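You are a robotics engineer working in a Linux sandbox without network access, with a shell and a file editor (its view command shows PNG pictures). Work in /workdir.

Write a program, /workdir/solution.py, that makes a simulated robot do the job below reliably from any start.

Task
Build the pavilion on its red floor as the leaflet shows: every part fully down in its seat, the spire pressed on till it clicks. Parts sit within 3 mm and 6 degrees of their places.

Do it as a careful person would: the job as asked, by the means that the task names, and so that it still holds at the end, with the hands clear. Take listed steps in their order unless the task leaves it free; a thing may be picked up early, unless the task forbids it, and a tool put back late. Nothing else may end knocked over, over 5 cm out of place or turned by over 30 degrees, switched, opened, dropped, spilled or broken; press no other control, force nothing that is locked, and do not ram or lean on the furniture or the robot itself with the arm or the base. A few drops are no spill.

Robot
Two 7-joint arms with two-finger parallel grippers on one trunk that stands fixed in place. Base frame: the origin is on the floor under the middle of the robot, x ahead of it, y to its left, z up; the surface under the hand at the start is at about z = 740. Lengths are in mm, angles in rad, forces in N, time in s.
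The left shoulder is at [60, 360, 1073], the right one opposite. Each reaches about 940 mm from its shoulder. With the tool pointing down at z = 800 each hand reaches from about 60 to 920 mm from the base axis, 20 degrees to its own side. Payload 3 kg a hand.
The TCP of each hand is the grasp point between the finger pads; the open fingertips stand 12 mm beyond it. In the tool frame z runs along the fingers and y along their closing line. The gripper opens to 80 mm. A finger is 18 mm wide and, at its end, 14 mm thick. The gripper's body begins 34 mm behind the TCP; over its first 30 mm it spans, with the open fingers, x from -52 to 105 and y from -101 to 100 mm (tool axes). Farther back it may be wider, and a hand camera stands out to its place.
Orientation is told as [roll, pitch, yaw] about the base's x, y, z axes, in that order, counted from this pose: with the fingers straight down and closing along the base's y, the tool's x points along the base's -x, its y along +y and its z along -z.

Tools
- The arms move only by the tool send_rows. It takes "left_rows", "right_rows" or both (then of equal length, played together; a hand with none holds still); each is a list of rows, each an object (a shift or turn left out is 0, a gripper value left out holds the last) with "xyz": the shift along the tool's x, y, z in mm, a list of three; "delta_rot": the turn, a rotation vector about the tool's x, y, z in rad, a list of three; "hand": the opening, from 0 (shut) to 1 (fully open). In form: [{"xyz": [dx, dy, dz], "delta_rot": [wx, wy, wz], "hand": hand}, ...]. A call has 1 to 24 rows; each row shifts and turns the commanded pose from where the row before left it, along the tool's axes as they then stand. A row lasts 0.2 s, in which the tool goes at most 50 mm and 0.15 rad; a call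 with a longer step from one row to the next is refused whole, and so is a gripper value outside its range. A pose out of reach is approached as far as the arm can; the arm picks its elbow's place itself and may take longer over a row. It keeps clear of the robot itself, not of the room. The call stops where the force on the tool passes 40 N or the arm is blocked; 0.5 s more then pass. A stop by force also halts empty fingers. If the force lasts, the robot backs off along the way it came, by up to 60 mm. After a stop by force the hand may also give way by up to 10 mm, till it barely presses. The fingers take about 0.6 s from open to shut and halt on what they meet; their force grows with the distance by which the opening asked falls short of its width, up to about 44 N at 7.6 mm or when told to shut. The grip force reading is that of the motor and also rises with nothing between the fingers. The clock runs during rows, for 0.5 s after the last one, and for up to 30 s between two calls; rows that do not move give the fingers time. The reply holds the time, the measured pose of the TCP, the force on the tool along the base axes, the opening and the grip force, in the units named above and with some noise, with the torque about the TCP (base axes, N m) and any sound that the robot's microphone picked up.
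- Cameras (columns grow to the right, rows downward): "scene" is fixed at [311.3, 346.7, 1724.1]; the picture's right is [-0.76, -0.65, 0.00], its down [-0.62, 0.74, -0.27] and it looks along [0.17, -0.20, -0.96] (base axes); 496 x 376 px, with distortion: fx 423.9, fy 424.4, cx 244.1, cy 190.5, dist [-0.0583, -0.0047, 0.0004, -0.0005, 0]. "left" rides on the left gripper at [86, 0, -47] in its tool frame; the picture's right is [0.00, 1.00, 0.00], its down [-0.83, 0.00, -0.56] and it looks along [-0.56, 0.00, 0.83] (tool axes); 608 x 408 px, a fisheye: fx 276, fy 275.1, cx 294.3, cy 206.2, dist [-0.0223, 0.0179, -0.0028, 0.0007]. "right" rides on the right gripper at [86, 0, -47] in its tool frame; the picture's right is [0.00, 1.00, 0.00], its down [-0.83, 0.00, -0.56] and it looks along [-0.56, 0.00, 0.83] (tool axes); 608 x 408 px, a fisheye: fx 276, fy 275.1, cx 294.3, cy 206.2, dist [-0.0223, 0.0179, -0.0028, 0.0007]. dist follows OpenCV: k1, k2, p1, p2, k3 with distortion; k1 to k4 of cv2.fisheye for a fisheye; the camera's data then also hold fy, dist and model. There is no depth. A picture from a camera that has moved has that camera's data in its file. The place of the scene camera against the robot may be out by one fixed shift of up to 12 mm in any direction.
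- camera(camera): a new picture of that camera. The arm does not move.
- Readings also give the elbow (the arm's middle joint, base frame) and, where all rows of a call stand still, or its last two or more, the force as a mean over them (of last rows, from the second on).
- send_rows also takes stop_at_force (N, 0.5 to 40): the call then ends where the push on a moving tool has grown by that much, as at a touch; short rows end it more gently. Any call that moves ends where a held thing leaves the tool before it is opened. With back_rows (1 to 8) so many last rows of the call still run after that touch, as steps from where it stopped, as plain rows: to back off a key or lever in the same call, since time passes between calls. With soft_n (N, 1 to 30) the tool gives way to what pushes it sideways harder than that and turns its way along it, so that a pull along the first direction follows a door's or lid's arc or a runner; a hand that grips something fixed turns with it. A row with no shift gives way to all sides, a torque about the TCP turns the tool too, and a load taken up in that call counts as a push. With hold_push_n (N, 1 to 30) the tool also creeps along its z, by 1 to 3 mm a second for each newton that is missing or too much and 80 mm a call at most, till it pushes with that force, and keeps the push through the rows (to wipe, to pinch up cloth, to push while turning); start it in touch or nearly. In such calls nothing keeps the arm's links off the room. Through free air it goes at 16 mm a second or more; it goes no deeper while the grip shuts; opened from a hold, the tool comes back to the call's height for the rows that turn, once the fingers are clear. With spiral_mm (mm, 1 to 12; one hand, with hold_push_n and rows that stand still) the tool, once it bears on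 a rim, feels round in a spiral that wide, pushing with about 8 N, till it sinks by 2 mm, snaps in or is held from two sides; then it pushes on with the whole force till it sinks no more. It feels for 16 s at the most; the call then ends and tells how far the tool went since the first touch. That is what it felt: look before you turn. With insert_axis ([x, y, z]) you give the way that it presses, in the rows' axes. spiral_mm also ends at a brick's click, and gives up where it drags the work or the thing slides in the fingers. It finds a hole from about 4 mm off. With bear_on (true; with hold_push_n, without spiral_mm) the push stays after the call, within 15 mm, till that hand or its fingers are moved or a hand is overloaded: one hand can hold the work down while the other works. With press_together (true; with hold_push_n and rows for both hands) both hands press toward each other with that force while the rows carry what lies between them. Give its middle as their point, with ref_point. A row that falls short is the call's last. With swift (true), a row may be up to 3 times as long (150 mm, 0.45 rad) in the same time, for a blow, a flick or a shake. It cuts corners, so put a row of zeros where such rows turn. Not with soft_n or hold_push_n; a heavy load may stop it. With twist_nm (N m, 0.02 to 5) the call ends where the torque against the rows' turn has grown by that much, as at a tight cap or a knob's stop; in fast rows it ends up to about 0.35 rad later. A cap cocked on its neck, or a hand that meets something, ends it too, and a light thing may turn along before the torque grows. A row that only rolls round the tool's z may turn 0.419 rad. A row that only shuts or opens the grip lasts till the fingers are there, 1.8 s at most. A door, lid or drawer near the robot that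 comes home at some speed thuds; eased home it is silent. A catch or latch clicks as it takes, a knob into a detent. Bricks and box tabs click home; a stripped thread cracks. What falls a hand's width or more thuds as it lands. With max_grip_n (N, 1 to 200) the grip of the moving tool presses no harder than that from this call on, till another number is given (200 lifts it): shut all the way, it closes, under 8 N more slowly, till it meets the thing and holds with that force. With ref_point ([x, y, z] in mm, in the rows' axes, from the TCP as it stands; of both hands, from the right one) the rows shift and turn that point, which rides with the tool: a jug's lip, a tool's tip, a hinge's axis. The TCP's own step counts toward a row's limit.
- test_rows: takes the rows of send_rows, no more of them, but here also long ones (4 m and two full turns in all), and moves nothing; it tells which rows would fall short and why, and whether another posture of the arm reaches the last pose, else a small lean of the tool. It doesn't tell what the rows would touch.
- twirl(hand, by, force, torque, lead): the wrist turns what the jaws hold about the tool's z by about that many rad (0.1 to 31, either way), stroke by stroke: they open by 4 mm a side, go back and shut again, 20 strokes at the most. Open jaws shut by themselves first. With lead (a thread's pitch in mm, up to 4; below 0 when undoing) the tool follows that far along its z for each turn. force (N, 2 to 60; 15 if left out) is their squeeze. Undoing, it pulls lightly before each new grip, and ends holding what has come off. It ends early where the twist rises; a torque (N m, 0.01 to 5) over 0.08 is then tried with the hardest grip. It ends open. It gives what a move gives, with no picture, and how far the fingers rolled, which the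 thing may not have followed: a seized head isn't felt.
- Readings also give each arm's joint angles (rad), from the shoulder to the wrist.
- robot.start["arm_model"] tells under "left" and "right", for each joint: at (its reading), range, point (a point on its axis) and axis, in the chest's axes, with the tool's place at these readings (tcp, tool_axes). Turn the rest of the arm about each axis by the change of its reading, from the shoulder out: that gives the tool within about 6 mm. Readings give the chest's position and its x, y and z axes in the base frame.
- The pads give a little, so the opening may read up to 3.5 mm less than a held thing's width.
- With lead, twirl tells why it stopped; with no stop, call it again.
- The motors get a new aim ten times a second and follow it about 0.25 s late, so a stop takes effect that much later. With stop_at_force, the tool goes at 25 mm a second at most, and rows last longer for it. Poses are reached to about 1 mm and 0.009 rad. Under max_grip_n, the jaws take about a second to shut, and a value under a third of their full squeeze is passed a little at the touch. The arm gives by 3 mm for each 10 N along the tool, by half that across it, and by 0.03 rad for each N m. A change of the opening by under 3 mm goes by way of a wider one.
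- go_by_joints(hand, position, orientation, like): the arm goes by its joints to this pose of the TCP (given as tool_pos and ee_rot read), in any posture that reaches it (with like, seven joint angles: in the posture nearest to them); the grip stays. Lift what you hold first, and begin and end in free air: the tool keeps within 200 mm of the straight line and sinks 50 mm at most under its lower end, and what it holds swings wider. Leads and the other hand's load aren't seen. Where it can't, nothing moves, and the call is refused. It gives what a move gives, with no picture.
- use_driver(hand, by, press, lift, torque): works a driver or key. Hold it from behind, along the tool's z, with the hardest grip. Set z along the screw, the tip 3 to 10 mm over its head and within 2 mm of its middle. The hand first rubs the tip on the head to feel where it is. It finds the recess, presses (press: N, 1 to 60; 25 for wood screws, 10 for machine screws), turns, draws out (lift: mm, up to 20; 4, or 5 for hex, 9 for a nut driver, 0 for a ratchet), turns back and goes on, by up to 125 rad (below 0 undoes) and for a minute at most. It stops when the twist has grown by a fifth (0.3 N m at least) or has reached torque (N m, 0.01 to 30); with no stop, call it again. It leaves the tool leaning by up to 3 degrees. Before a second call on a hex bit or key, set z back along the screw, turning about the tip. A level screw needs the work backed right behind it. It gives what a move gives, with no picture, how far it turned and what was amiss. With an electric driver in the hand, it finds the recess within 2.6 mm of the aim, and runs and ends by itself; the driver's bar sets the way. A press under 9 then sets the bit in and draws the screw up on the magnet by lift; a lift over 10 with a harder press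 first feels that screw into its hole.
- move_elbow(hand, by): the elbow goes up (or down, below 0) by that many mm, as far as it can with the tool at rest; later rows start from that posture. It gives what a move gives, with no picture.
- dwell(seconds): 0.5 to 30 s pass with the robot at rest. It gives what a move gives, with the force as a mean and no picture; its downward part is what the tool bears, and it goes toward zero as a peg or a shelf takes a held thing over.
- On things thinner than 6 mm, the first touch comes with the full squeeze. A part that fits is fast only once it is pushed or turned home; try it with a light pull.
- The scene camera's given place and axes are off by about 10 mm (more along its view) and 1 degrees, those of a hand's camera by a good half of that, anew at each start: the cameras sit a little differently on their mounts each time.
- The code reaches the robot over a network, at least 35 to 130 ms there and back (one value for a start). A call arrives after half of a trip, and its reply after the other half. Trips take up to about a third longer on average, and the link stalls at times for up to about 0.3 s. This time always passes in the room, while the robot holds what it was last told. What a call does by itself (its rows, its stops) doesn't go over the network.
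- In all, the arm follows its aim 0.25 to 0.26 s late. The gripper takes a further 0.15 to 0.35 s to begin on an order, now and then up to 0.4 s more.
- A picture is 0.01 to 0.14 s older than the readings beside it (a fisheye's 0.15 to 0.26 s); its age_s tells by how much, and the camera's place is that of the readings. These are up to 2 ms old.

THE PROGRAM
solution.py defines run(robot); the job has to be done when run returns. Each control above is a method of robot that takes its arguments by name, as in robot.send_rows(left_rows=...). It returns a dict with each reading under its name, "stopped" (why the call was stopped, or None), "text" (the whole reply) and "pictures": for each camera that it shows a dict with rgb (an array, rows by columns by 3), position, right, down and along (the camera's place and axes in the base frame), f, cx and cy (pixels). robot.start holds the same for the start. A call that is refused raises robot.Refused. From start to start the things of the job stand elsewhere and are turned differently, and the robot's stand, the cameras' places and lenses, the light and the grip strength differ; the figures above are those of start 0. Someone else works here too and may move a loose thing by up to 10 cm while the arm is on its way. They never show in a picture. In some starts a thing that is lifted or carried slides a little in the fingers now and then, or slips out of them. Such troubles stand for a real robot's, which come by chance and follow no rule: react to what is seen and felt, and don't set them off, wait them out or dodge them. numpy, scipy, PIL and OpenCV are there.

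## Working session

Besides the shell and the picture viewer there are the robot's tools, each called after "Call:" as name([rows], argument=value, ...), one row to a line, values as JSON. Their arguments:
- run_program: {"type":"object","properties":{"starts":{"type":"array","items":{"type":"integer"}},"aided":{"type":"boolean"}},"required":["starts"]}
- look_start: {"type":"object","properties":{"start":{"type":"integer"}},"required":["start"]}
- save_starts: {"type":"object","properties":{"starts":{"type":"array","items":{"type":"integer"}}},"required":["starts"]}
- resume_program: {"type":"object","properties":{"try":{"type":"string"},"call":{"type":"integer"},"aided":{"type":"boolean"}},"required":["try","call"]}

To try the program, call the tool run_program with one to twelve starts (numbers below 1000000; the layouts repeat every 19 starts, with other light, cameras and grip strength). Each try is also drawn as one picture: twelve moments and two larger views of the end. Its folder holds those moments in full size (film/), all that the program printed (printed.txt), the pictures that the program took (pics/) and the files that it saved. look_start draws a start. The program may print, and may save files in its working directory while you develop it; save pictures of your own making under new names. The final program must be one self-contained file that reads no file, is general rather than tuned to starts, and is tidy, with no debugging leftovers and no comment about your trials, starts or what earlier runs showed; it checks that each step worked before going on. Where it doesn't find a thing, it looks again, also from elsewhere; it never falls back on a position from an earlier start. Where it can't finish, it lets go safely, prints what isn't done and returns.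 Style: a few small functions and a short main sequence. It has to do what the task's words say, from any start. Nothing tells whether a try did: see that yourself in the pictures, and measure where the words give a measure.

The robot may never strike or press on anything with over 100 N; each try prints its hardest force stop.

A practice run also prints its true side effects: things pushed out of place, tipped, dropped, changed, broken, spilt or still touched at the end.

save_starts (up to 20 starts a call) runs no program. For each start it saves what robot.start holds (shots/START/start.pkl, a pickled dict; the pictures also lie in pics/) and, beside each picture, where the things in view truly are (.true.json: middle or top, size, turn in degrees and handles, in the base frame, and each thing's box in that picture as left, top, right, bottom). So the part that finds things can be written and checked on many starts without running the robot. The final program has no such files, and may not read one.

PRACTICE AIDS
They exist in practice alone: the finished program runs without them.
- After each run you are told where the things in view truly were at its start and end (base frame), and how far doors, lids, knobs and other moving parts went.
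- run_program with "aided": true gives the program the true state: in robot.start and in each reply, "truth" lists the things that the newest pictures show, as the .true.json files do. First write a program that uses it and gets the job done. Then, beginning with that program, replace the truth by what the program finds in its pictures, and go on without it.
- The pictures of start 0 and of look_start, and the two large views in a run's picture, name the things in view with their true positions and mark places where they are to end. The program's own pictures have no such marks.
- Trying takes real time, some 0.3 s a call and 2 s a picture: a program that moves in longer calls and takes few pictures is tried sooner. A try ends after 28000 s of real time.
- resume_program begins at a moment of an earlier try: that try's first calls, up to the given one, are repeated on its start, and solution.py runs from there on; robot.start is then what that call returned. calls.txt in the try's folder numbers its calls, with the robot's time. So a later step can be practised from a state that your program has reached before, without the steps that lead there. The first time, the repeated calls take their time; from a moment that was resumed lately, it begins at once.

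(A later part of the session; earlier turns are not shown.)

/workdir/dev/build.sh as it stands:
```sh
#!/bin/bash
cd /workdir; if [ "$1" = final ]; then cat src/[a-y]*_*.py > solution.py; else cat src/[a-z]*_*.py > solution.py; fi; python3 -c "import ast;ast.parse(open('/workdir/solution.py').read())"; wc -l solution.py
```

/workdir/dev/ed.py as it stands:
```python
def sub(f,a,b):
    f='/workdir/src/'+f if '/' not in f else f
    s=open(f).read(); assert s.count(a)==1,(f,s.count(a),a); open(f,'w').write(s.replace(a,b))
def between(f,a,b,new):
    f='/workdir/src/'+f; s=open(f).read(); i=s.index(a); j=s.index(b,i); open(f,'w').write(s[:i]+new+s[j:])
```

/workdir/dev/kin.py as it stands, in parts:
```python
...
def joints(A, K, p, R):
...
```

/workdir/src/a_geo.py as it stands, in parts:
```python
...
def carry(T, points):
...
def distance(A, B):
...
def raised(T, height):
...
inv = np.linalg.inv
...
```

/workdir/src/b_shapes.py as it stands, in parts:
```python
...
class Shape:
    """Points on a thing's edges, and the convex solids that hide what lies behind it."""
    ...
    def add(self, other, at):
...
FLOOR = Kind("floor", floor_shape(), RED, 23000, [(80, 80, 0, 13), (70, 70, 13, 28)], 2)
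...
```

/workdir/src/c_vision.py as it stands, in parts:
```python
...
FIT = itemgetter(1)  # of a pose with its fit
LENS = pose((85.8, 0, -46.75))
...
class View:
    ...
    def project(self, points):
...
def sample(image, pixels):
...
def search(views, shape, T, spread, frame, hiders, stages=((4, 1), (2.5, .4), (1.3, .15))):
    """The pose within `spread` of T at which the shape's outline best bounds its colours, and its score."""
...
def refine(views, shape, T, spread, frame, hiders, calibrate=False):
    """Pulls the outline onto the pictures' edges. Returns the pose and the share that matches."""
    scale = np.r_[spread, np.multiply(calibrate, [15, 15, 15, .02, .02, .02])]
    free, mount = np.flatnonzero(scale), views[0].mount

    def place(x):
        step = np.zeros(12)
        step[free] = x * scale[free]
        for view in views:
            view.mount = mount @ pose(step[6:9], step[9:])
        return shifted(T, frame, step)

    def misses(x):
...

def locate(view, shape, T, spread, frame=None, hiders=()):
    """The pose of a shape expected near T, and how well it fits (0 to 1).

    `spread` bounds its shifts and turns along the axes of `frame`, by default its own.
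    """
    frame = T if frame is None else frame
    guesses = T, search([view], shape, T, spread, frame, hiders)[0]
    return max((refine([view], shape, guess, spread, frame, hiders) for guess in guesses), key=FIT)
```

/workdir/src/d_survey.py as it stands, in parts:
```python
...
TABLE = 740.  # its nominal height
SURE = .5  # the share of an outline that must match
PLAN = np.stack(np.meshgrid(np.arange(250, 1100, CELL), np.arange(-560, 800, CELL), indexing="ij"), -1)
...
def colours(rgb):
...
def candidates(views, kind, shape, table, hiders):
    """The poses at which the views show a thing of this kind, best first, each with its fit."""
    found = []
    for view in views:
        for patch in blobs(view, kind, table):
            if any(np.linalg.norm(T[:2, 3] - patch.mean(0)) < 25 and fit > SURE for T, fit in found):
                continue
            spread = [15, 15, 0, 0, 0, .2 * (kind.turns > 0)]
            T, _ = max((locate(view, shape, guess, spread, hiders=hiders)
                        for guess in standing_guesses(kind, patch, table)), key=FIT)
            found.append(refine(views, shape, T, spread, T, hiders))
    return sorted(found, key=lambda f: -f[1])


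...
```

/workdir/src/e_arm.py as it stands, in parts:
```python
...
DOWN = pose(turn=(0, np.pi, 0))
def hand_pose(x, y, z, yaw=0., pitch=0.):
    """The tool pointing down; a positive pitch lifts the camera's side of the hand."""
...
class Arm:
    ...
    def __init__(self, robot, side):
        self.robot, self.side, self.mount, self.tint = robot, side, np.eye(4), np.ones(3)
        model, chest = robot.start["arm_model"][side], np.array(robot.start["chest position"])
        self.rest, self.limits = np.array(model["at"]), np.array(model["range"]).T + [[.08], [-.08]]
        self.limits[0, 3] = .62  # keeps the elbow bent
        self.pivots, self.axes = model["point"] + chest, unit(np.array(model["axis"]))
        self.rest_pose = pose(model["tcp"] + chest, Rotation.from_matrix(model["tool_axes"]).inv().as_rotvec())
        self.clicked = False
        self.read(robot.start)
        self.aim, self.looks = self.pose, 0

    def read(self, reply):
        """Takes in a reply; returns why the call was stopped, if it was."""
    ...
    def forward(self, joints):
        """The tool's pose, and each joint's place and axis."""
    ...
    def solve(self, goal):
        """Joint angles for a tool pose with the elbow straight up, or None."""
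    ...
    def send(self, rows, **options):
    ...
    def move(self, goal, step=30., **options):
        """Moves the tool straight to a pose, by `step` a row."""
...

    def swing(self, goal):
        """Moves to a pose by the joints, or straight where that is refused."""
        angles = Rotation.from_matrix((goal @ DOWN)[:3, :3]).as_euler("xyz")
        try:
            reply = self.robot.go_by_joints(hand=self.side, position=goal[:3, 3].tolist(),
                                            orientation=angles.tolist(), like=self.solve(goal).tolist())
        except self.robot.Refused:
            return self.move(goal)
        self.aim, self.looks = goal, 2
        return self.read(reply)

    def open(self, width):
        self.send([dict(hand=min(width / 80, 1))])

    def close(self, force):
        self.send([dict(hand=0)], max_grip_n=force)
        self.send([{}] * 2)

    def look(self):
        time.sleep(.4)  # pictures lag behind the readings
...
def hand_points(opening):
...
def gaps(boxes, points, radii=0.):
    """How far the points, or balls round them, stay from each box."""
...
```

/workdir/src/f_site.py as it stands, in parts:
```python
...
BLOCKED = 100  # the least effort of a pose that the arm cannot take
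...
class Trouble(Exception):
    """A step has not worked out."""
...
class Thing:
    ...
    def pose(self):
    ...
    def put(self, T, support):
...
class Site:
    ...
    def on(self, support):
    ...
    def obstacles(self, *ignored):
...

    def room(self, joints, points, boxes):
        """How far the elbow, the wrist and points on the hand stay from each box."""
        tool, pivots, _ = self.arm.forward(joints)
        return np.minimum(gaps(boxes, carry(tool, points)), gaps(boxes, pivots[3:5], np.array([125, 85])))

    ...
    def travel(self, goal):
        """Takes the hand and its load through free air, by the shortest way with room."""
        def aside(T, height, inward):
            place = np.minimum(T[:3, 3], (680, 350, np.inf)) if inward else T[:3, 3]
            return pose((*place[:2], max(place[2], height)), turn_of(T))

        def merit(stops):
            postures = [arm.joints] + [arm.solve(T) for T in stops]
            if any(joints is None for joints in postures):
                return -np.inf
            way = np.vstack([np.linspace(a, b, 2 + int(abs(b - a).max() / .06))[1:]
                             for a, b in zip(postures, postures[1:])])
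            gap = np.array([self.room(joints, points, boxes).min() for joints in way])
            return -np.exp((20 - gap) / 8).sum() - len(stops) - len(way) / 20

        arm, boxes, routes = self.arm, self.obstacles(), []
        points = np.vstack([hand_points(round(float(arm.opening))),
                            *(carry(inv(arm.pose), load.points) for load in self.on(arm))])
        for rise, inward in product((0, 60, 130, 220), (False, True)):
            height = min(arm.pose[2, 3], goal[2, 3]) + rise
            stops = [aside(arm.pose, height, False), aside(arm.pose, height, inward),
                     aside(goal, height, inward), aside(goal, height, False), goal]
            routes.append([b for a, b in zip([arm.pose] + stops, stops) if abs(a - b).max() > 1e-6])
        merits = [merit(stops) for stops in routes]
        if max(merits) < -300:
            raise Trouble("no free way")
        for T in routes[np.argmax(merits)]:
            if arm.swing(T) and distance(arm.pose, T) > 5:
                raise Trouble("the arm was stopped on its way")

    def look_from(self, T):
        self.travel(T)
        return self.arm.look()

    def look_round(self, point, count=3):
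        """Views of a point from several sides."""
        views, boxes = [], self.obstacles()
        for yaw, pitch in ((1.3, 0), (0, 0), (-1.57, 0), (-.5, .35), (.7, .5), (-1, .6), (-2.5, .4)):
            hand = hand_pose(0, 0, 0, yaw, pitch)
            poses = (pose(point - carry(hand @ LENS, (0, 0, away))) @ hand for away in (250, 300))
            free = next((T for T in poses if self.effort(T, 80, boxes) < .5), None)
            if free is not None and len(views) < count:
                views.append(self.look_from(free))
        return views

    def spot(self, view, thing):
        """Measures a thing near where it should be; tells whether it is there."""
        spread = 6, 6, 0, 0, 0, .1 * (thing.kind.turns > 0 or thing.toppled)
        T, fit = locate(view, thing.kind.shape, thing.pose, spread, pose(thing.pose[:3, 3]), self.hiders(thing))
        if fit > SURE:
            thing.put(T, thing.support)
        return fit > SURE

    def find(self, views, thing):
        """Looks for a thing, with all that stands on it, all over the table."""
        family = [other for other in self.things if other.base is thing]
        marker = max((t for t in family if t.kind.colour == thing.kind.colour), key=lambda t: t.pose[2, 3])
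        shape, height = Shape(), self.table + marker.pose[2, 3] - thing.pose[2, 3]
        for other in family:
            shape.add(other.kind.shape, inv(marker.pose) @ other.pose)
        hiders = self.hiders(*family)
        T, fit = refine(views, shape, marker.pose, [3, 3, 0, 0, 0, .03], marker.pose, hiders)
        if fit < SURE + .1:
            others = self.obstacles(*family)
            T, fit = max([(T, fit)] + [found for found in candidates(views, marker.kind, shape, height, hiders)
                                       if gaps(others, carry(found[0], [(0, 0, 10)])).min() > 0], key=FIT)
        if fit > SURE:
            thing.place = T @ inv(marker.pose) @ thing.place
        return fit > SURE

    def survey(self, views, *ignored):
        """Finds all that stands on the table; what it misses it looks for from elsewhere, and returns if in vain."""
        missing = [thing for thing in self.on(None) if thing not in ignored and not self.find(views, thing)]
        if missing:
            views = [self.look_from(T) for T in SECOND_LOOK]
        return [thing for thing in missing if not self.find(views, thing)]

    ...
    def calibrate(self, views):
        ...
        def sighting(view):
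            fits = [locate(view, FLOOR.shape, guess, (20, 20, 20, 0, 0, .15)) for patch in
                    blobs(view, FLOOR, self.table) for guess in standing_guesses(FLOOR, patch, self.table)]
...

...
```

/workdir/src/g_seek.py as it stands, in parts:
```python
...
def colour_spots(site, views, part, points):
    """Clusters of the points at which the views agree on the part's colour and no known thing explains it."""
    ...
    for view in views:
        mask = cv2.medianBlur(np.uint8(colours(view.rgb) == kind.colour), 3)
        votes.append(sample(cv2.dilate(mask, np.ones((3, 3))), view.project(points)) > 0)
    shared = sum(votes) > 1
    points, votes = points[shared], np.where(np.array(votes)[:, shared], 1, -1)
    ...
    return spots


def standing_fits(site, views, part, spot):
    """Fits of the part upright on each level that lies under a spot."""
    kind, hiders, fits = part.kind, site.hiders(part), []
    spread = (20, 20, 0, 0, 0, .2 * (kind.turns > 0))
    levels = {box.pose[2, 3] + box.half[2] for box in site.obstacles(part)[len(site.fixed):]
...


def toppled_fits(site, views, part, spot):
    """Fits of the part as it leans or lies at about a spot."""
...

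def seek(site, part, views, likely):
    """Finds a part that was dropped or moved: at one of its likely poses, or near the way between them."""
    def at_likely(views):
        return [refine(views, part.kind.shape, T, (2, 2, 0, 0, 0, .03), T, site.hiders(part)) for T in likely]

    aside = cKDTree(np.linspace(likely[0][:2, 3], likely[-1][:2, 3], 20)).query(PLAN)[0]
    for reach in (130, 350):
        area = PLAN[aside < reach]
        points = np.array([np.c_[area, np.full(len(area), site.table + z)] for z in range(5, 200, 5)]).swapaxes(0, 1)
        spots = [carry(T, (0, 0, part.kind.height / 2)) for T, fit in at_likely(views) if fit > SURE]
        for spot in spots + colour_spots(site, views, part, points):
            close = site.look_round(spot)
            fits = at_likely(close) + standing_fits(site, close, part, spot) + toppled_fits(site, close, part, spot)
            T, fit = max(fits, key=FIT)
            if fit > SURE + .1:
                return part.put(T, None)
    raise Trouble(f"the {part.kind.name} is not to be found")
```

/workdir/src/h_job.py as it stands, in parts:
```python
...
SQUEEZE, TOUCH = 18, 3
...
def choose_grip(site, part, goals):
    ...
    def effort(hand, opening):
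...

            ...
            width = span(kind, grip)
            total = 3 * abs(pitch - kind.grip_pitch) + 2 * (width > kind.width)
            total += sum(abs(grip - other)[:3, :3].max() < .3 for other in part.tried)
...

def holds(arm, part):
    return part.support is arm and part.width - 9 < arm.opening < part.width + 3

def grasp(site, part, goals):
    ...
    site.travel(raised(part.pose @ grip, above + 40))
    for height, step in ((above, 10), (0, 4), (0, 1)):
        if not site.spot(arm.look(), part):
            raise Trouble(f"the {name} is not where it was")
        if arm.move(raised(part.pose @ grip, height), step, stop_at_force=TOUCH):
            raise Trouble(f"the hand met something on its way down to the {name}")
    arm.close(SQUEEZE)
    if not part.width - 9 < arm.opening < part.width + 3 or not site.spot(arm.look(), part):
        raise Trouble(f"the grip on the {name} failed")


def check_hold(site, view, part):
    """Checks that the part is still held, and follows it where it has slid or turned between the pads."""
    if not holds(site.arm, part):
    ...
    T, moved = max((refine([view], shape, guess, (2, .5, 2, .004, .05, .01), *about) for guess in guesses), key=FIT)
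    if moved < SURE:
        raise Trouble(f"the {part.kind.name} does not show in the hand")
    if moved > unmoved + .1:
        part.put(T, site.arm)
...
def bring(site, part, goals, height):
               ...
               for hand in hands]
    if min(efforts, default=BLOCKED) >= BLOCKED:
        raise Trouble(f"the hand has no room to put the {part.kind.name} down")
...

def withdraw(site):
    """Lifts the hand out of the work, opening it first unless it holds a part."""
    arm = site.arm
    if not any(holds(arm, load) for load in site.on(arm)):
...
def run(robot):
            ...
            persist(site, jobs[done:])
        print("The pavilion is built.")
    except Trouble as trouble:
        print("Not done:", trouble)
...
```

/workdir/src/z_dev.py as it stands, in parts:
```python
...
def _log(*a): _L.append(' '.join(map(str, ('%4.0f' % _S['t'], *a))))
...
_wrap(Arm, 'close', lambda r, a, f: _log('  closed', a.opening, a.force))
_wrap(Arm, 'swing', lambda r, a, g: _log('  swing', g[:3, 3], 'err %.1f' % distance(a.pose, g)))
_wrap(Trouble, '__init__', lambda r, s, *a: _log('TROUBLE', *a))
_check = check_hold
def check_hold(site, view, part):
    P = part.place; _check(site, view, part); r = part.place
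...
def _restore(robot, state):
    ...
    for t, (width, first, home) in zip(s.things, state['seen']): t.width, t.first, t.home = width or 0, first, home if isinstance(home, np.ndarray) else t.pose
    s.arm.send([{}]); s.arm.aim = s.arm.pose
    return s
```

```bash
cd /workdir && cp -r src dev/src_0020 && python3 - <<'E'
exec(open('dev/ed.py').read())
# arm
between('e_arm.py','    def swing(self, goal):','    def open(self','''    def swing(self, goal, joints, splits=3):
        """Moves to a pose by the joints; where that is refused, in shorter stretches."""
        angles = Rotation.from_matrix((goal @ DOWN)[:3, :3]).as_euler("xyz")
        try:
            reply = self.robot.go_by_joints(hand=self.side, position=goal[:3, 3].tolist(),
                                            orientation=angles.tolist(), like=joints.tolist())
        except self.robot.Refused:
            if not splits:
                return self.move(goal, stop_at_force=10)
            half = (self.joints + joints) / 2
            return self.swing(self.forward(half)[0], half, splits - 1) or self.swing(goal, joints, splits - 1)
        self.aim, self.looks = goal, 2
        return self.read(reply)

''')
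sub('e_arm.py','self.limits[0, 3] = .62  # keeps the elbow bent','self.limits[0, [3, 5]] = .62, .25  # keeps the elbow and the wrist bent')
sub('e_arm.py','''        self.send([{}] * 2)
''','''        self.send([{}] * 2)
        self.closed_at = self.opening
''')
sub('e_arm.py','''        self.clicked = False
''','''        self.clicked, self.closed_at = False, 0.
''')
sub('f_site.py','''            if arm.swing(T) and distance(arm.pose, T) > 5:''','''            if arm.swing(T, arm.solve(T)):''')
sub('f_site.py','''        arm, boxes, routes = self.arm, self.obstacles(), []
        points = np.vstack([hand_points(round(float(arm.opening))),
                            *(carry(inv(arm.pose), load.points) for load in self.on(arm))])
''','''        arm, boxes, points, routes = self.arm, self.obstacles(), self.carried(), []
''')
sub('f_site.py','''    def room(self, joints''','''    def carried(self):
        """Points on the hand and its load, in the tool's frame."""
        return np.vstack([hand_points(round(float(self.arm.opening))),
                          *(carry(inv(self.arm.pose), load.points) for load in self.on(self.arm))])

    def room(self, joints''')
between('f_site.py','    def look_from(self, T):','    def survey(self','''    def look_from(self, T):
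        self.travel(T)
        view = self.arm.look()
        for load in self.on(self.arm):
            view.fingers.add(load.kind.shape, load.place)
        return view

    def look_round(self, point, count=3):
        """Views of a point from several sides."""
        def free(T):
            return gaps(boxes, carry(T, points)).min() > 15 and self.effort(T, 80, boxes) < .5

        views, boxes, points = [], self.obstacles(), self.carried()
        for yaw, pitch in ((1.3, 0), (0, 0), (-1.57, 0), (-.5, .35), (.7, .5), (-1, .6), (-2.5, .4)):
            hand = hand_pose(0, 0, 0, yaw, pitch)
            poses = (pose(point - carry(hand @ LENS, (0, 0, away))) @ hand for away in (250, 300, 360))
            T = next(filter(free, poses), None)
            if T is not None and len(views) < count:
                views.append(self.look_from(T))
        return views

    def spot(self, view, thing, least=SURE):
        """Measures a thing near where it should be; tells whether it is there."""
        spread = 6, 6, 0, 0, 0, .1 * (thing.kind.turns > 0 or thing.toppled)
        T, fit = locate([view], thing.kind.shape, thing.pose, spread, pose(thing.pose[:3, 3]), self.hiders(thing))
        if fit > least:
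            thing.put(T, thing.support)
        return fit > least

    def vacant(self, found, *ignored):
        """The fits that do not stand inside a known thing."""
        return [(T, fit) for T, fit in found if gaps(self.obstacles(*ignored), carry(T, [(0, 0, 10)])).min() > 0]

    def find(self, views, thing):
        """Looks for a thing, with all that stands on it, all over the table; at a doubtful match it looks closer."""
        family = [other for other in self.things if other.base is thing]
        marker = max((t for t in family if t.kind.colour == thing.kind.colour), key=lambda t: t.pose[2, 3])
        shape, height = Shape(), self.table + marker.pose[2, 3] - thing.pose[2, 3]
        for other in family:
            shape.add(other.kind.shape, inv(marker.pose) @ other.pose)
        hiders, spread = self.hiders(*family), np.array([6, 6, 0, 0, 0, .06])
        found = [refine(views, shape, marker.pose, spread / 2, marker.pose, hiders)]
        if found[0][1] < CERTAIN:
            found += self.vacant(candidates(views, marker.kind, shape, height, hiders), *family)
        for T, fit in sorted(found, key=FIT, reverse=True)[:3]:
            if DOUBTFUL < fit < CERTAIN:
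                T, fit = locate(self.look_round(T[:3, 3], 2), shape, T, spread, T, hiders)
            if fit > SURE:
                thing.place = T @ inv(marker.pose) @ thing.place
                return True
        return False

''')
sub('f_site.py','locate(view, FLOOR.shape, guess','locate([view], FLOOR.shape, guess')
sub('d_survey.py','locate(view, shape, guess','locate([view], shape, guess')
sub('d_survey.py','SURE = .5  # the share of an outline that must match','DOUBTFUL, SURE, CERTAIN = .33, .5, .65  # shares of an outline that match')
sub('c_vision.py','def locate(view, shape','def locate(views, shape')
sub('c_vision.py','''search([view], shape, T, spread, frame, hiders)[0]
    return max((refine([view], shape''','''search(views, shape, T, spread, frame, hiders)[0]
    return max((refine(views, shape''')
sub('c_vision.py','''    free, mount = np.flatnonzero(scale), views[0].mount
''','''    free, mounts = np.flatnonzero(scale), [view.mount for view in views]
''')
sub('c_vision.py','''        for view in views:
            view.mount = mount @''','''        for view, mount in zip(views, mounts):
            view.mount = mount @''')
# seek
sub('g_seek.py','''        mask = cv2.medianBlur(np.uint8(colours(view.rgb) == kind.colour), 3)
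        votes.append(sample(cv2.dilate(mask, np.ones((3, 3))), view.project(points)) > 0)
''','''        mask = cv2.dilate(cv2.medianBlur(np.uint8(colours(view.rgb) == kind.colour), 3), np.ones((3, 3)))
        row, column = np.clip(view.project(points)[:, ::-1].round(), 0, np.array(mask.shape) - 1).astype(int).T
        votes.append(mask[row, column] > 0)
''')
sub('g_seek.py','spread = (20, 20, 0, 0, 0, .2 * (kind.turns > 0))','spread = *[max(20, kind.size / 3.5)] * 2, 0, 0, 0, .2 * (kind.turns > 0)')
between('g_seek.py','def seek(site','    raise Trouble(f"the {part.kind.name} is not to be found")','''def seek(site, part, views, likely):
    """Finds a part that was dropped or moved: at a likely pose, standing elsewhere, or near its way."""
    def at_likely(views):
        return [refine(views, kind.shape, T, (2, 2, 0, 0, 0, .03), T, hiders) for T in likely]

    kind, hiders = part.kind, site.hiders(part)
    aside = cKDTree(np.linspace(likely[0][:2, 3], likely[-1][:2, 3], 20)).query(PLAN)[0]
    likely = likely + [T for T, fit in site.vacant(candidates(views, kind, kind.shape, site.table, hiders), part)
                       if fit > CERTAIN]
    for reach in (130, 350):
        area = PLAN[aside < reach]
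        points = np.vstack([np.c_[area, np.full(len(area), site.table + z)] for z in range(5, 200, 5)])
        spots = [carry(T, (0, 0, kind.height / 2)) for T, fit in at_likely(views) if fit > SURE]
        for spot in spots + colour_spots(site, views, part, points):
            close = site.look_round(spot)
            fits = at_likely(close) + standing_fits(site, close, part, spot) + toppled_fits(site, close, part, spot)
            T, fit = max(fits, key=FIT)
            if fit > SURE + .1:
                return part.put(T, None)
''')
# job
sub('h_job.py','total = 3 * abs(pitch - kind.grip_pitch) + 2','total = 3 * abs(pitch - kind.grip_pitch) * (1 + (pitch < 0)) + 2')
sub('h_job.py','    return part.support is arm and part.width - 9 < arm.opening < part.width + 3','    return part.support is arm and abs(arm.opening - arm.closed_at) < 5')
between('h_job.py','    for height, step in ((above, 10), (0, 4), (0, 1)):','def check_hold','''    for height, step in ((above, 10), (0, 4), (0, 1)):
        if not site.spot(arm.look(), part, SURE if step > 1 else CERTAIN) and step > 1:
            raise Trouble(f"the {name} is not where it was")
        if arm.move(raised(part.pose @ grip, height), step, stop_at_force=TOUCH):
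            raise Trouble(f"the hand met something on its way down to the {name}")
    arm.close(SQUEEZE)
    if not part.width - 9 < arm.opening < part.width + 3:
        raise Trouble(f"the grip on the {name} failed")
    site.spot(arm.look(), part, CERTAIN)


''')
sub('h_job.py','''    if moved < SURE:
        raise Trouble(f"the {part.kind.name} does not show in the hand")
    if moved > unmoved + .1:''','''    if moved > max(unmoved + .1, CERTAIN - .05):''')
sub('h_job.py','    if min(efforts, default=BLOCKED) >= BLOCKED:','    if min(efforts, default=np.inf) > BLOCKED + 25:')
sub('h_job.py','''        print("The pavilion is built.")
''','''        withdraw(site)
        print("The pavilion is built.")
''')
sub('z_dev.py',"lambda r, a, g: _log('  swing'","lambda r, a, g, *x: _log('  swing'")
E
grep -h " held " runs/026*/log.txt | grep -c SLID; dev/build.sh
```

```text
3
1494 solution.py
```

```bash
cd /workdir && sed -i 's/    s.arm.send(\[{}\]); s.arm.aim = s.arm.pose/    s.arm.send([{}]); s.arm.aim = s.arm.pose; s.arm.closed_at = s.arm.opening/' src/z_dev.py && dev/build.sh && for d in runs/*; do f=$d/log.txt; [ -f $f ] || f=$d/printed.txt; grep -H -E "slipped|left the tool|SLID" $f | cut -c1-150; done | head -50; (timeout 500 python3 dev/t20.py 0 1 2 3 4 5 6 7 8 > /tmp/t20a.txt 2>&1 &) ; timeout 500 python3 dev/t20.py 9 10 11 12 13 14 15 16 17 18 > /tmp/t20b.txt 2>&1; cat /tmp/t20a.txt /tmp/t20b.txt
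```

```text
1494 solution.py
runs/008_start0/printed.txt:   STOP stopped in row 4 (left hand): the held thing left the tool; the commanded p
runs/008_start0/printed.txt:   STOP stopped in row 3 (left hand): the held thing left the tool; the commanded p
runs/008_start0/printed.txt:   STOP stopped in row 10 (left hand): the held thing left the tool; the commanded 
runs/021_start25/log.txt: 559   REPLY stopped (left hand): the held thing left the tool; the commanded pose  ['heard: thud'] F [ 0.2 -0.8  0.4] w 0.3
runs/021_start25/log.txt: 559 TROUBLE the spire slipped out of the fingers
runs/024_start25/log.txt: 319   v57 held pillar SLID [1.  0.  3.9] [-0.1  0.1 -0.3]
runs/024_start25/log.txt: 461   REPLY the held thing left the tool; the  [] F [-0.4 -0.8  0.3] w 32.7
runs/024_start25/log.txt: 461 TROUBLE the roof slipped out of the fingers
runs/024_start25/log.txt: 639   v116 held spire SLID [ 0.4 -0.   3.7] [-0.   0.7  0. ]
runs/024_start25/log.txt: 642   REPLY the held thing left the tool; the  [] F [-0.2 -0.5  0. ] w 0.0
runs/024_start46/log.txt: 204   v31 held railing SLID [ 0.3  0.  -0.9] [-0.   0.1 -0. ]
runs/024_start46/log.txt: 244   v40 held railing SLID [ 0.8  0.1 -1.5] [ 0.   0.1 -0. ]
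runs/024_start46/log.txt: 289   v50 held pillar SLID [ 1.6 -0.1 -0.4] [ 0.1  0.5 -0.2]
runs/024_start46/log.txt: 330   v59 held pillar SLID [ 1.4  0.1 -0.5] [-0.   0.2 -0.4]
runs/024_start46/log.txt: 373   v68 held pillar SLID [ 1.3 -0.7 -0.4] [0.4 0.3 0.3]
runs/024_start46/log.txt: 448   v80 held pillar SLID [ 1.5 -0.2 -0.6] [ 0.2  0.2 -0. ]
runs/024_start51/log.txt: 234   v35 held railing SLID [ 0.9 -0.3 -1.1] [0.2 0.4 0.1]
runs/024_start51/log.txt: 285   v46 held railing SLID [ 1.3 -0.3 -1.1] [0.1 0.2 0.3]
runs/024_start51/log.txt: 325   v54 held pillar SLID [ 1.7 -0.3 -0.6] [0.2 0.2 0.3]
runs/024_start51/log.txt: 372   v63 held pillar SLID [ 1.6 -0.6 -0.5] [0.3 0.4 0.3]
runs/024_start51/log.txt: 415   v72 held pillar SLID [ 1.8 -0.9 -0.5] [0.5 0.3 0.3]
runs/024_start51/log.txt: 474   v81 held pillar SLID [ 1.4 -0.3 -0.5] [ 0.1  0.3 -0.2]
runs/026_start58/log.txt:  88   REPLY the held thing left the tool; the  [] F [-0.6  0.2  0.1] w 5.8
runs/026_start58/log.txt:  88 TROUBLE the urn slipped out of the fingers
runs/026_start62/log.txt: 524   REPLY the held thing left the tool; the  [] F [-0.1  0.5 -1.3] w 8.7
runs/026_start62/log.txt: 526 TROUBLE the dome slipped out of the fingers
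runs/026_start62/log.txt: 608   v106 held dome SLID [ 1.6  0.  -2.3] [ 0.  -0.7 -0.2]
runs/026_start62/log.txt: 698   v119 held dome SLID [ 0.7  0.2 -1.4] [ 0.  -0.4 -0.3]
runs/026_start63/log.txt: 280   v49 held pillar SLID [-0.7 -0.3  0.7] [ 0.2  0.4 -0.1]
runs/026_start68/log.txt: 415   REPLY the held thing left the tool; the  [] F [ 0.  -0.2  0.4] w 51.8
0 ur 0.7@0.2 DRAG block [ 13. -13.] c34 ra 2.0@0.2 ra 1.2 pi 0.1 pi 0.1 pi 0.0 pi 0.1 ro 0.1 do 0.6@0.6 sp 0.9 71s
1 ur 0.7@0.2 ra 0.9 ra 1.0 pi 0.1 pi 0.1 pi 0.0 pi 0.0 ro 0.7@0.2 do 0.9@0.6 sp 0.9 11s
2 ur 0.0 ra 0.9 ra 2.8@0.2 pi 0.1 pi 0.1 pi 0.0 pi 0.0 ro 0.1 do 0.6@0.6 sp 0.9 10s
3 ur 0.0 ra 0.9 ra 0.9 pi 0.1 pi 0.1 pi 0.0 pi 0.1 ro 0.1 do 1.5@0.6 sp 1.0 7s
4 ur 0.0 ra 1.8 ra 1.3 pi 0.1 pi 0.1 pi 0.0 pi 0.1 ro 0.7@0.2 do 0.6@0.6 sp 0.9 7s
5 ur 0.0 DRAG block [ -0. -20.] c68 ra 0.9 ra 1.4 pi 0.1 pi 0.1 pi 0.0 pi 0.0 ro 0.7@0.2 do 0.6@0.6 sp 0.9 57s
6 ur 0.7@0.2 DRAG block [-0. 20.] c52 ra 1.3 ra 1.2 pi 0.1 pi 0.1 pi 0.0 pi 0.0 ro 0.1 do 0.6@0.6 sp 1.0 60s
7 ur 0.7@0.2 ra 2.0@0.2 ra 2.1@0.2 pi 0.1 pi 0.1 pi 0.0 pi 0.0 ro 0.1 do 0.6@0.6 sp 3.5@0.8 21s
9 ur 0.1 DRAG block [ -0. -28.] c33 ra 0.9 ra 1.0 pi 0.1 pi 0.1 pi 0.0 pi 0.0 ro 0.1 do 0.6@0.6 sp 0.9 30s
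10 ur 0.0 ra 0.9 ra 1.6 pi 0.1 pi 0.1 pi 0.1 pi 0.4 ro 0.1 do 0.6@0.6 sp 1.7@0.2 6s
11 ur 0.0 ra 2.1@0.2 ra 2.0@0.2 pi 0.1 pi 0.1 pi 0.0 pi 0.0 ro 0.1 do 0.6@0.6 sp 0.9 28s
12 ur 0.0 DRAG floor [ -7. -21.] c35 ra 2.3@0.2 ra 2.3@0.2 pi 0.1 pi 0.1 pi 0.0 pi 0.0 ro 0.1 do 0.6@0.6 sp 2.7@0.4 68s
13 ur 0.7@0.2 DRAG floor [ -0. -14.] c41 DRAG block [ 13. -27.] c14 ra 0.9 ra 1.2 pi 0.1 pi 0.1 pi 0.0 pi 0.1 ro 0.1 do 0.6@0.6 sp 0.9 70s
14 ur 0.0 DRAG floor [-10.   0.] c27 ra 1.4 ra 0.9 pi 0.1 pi 0.1 pi 0.0 pi 0.1 ro 0.1 do 0.6@0.6 sp 0.9 24s
15 ur 0.0 DRAG block [ -0. -28.] c26 ra 0.9 ra 1.0 pi 0.1 pi 0.1 pi 0.0 pi 0.1 ro 0.1 do 0.6@0.6 sp 1.5@0.2 30s
16 ur 0.0 ra 0.9 ra 1.5 pi 0.1 pi 0.1 pi 0.0 pi 0.2 ro 0.1 do 0.6@0.6 sp 0.9 7s
17 ur 0.0 ra 0.9 ra 0.9 pi 0.1 pi 0.1 pi 0.0 pi 0.1 ro 1.3@0.4 do 0.6@0.6 sp 0.9 6s
18 ur 0.0 ra 2.0@0.2 ra 2.2@0.2 pi 0.1 pi 0.1 pi 0.0 pi 0.0 ro 0.1 do 0.6@0.6 sp 1.9@0.2 22sgrep: runs/002_start11/printed.txt: No such file or directory
```

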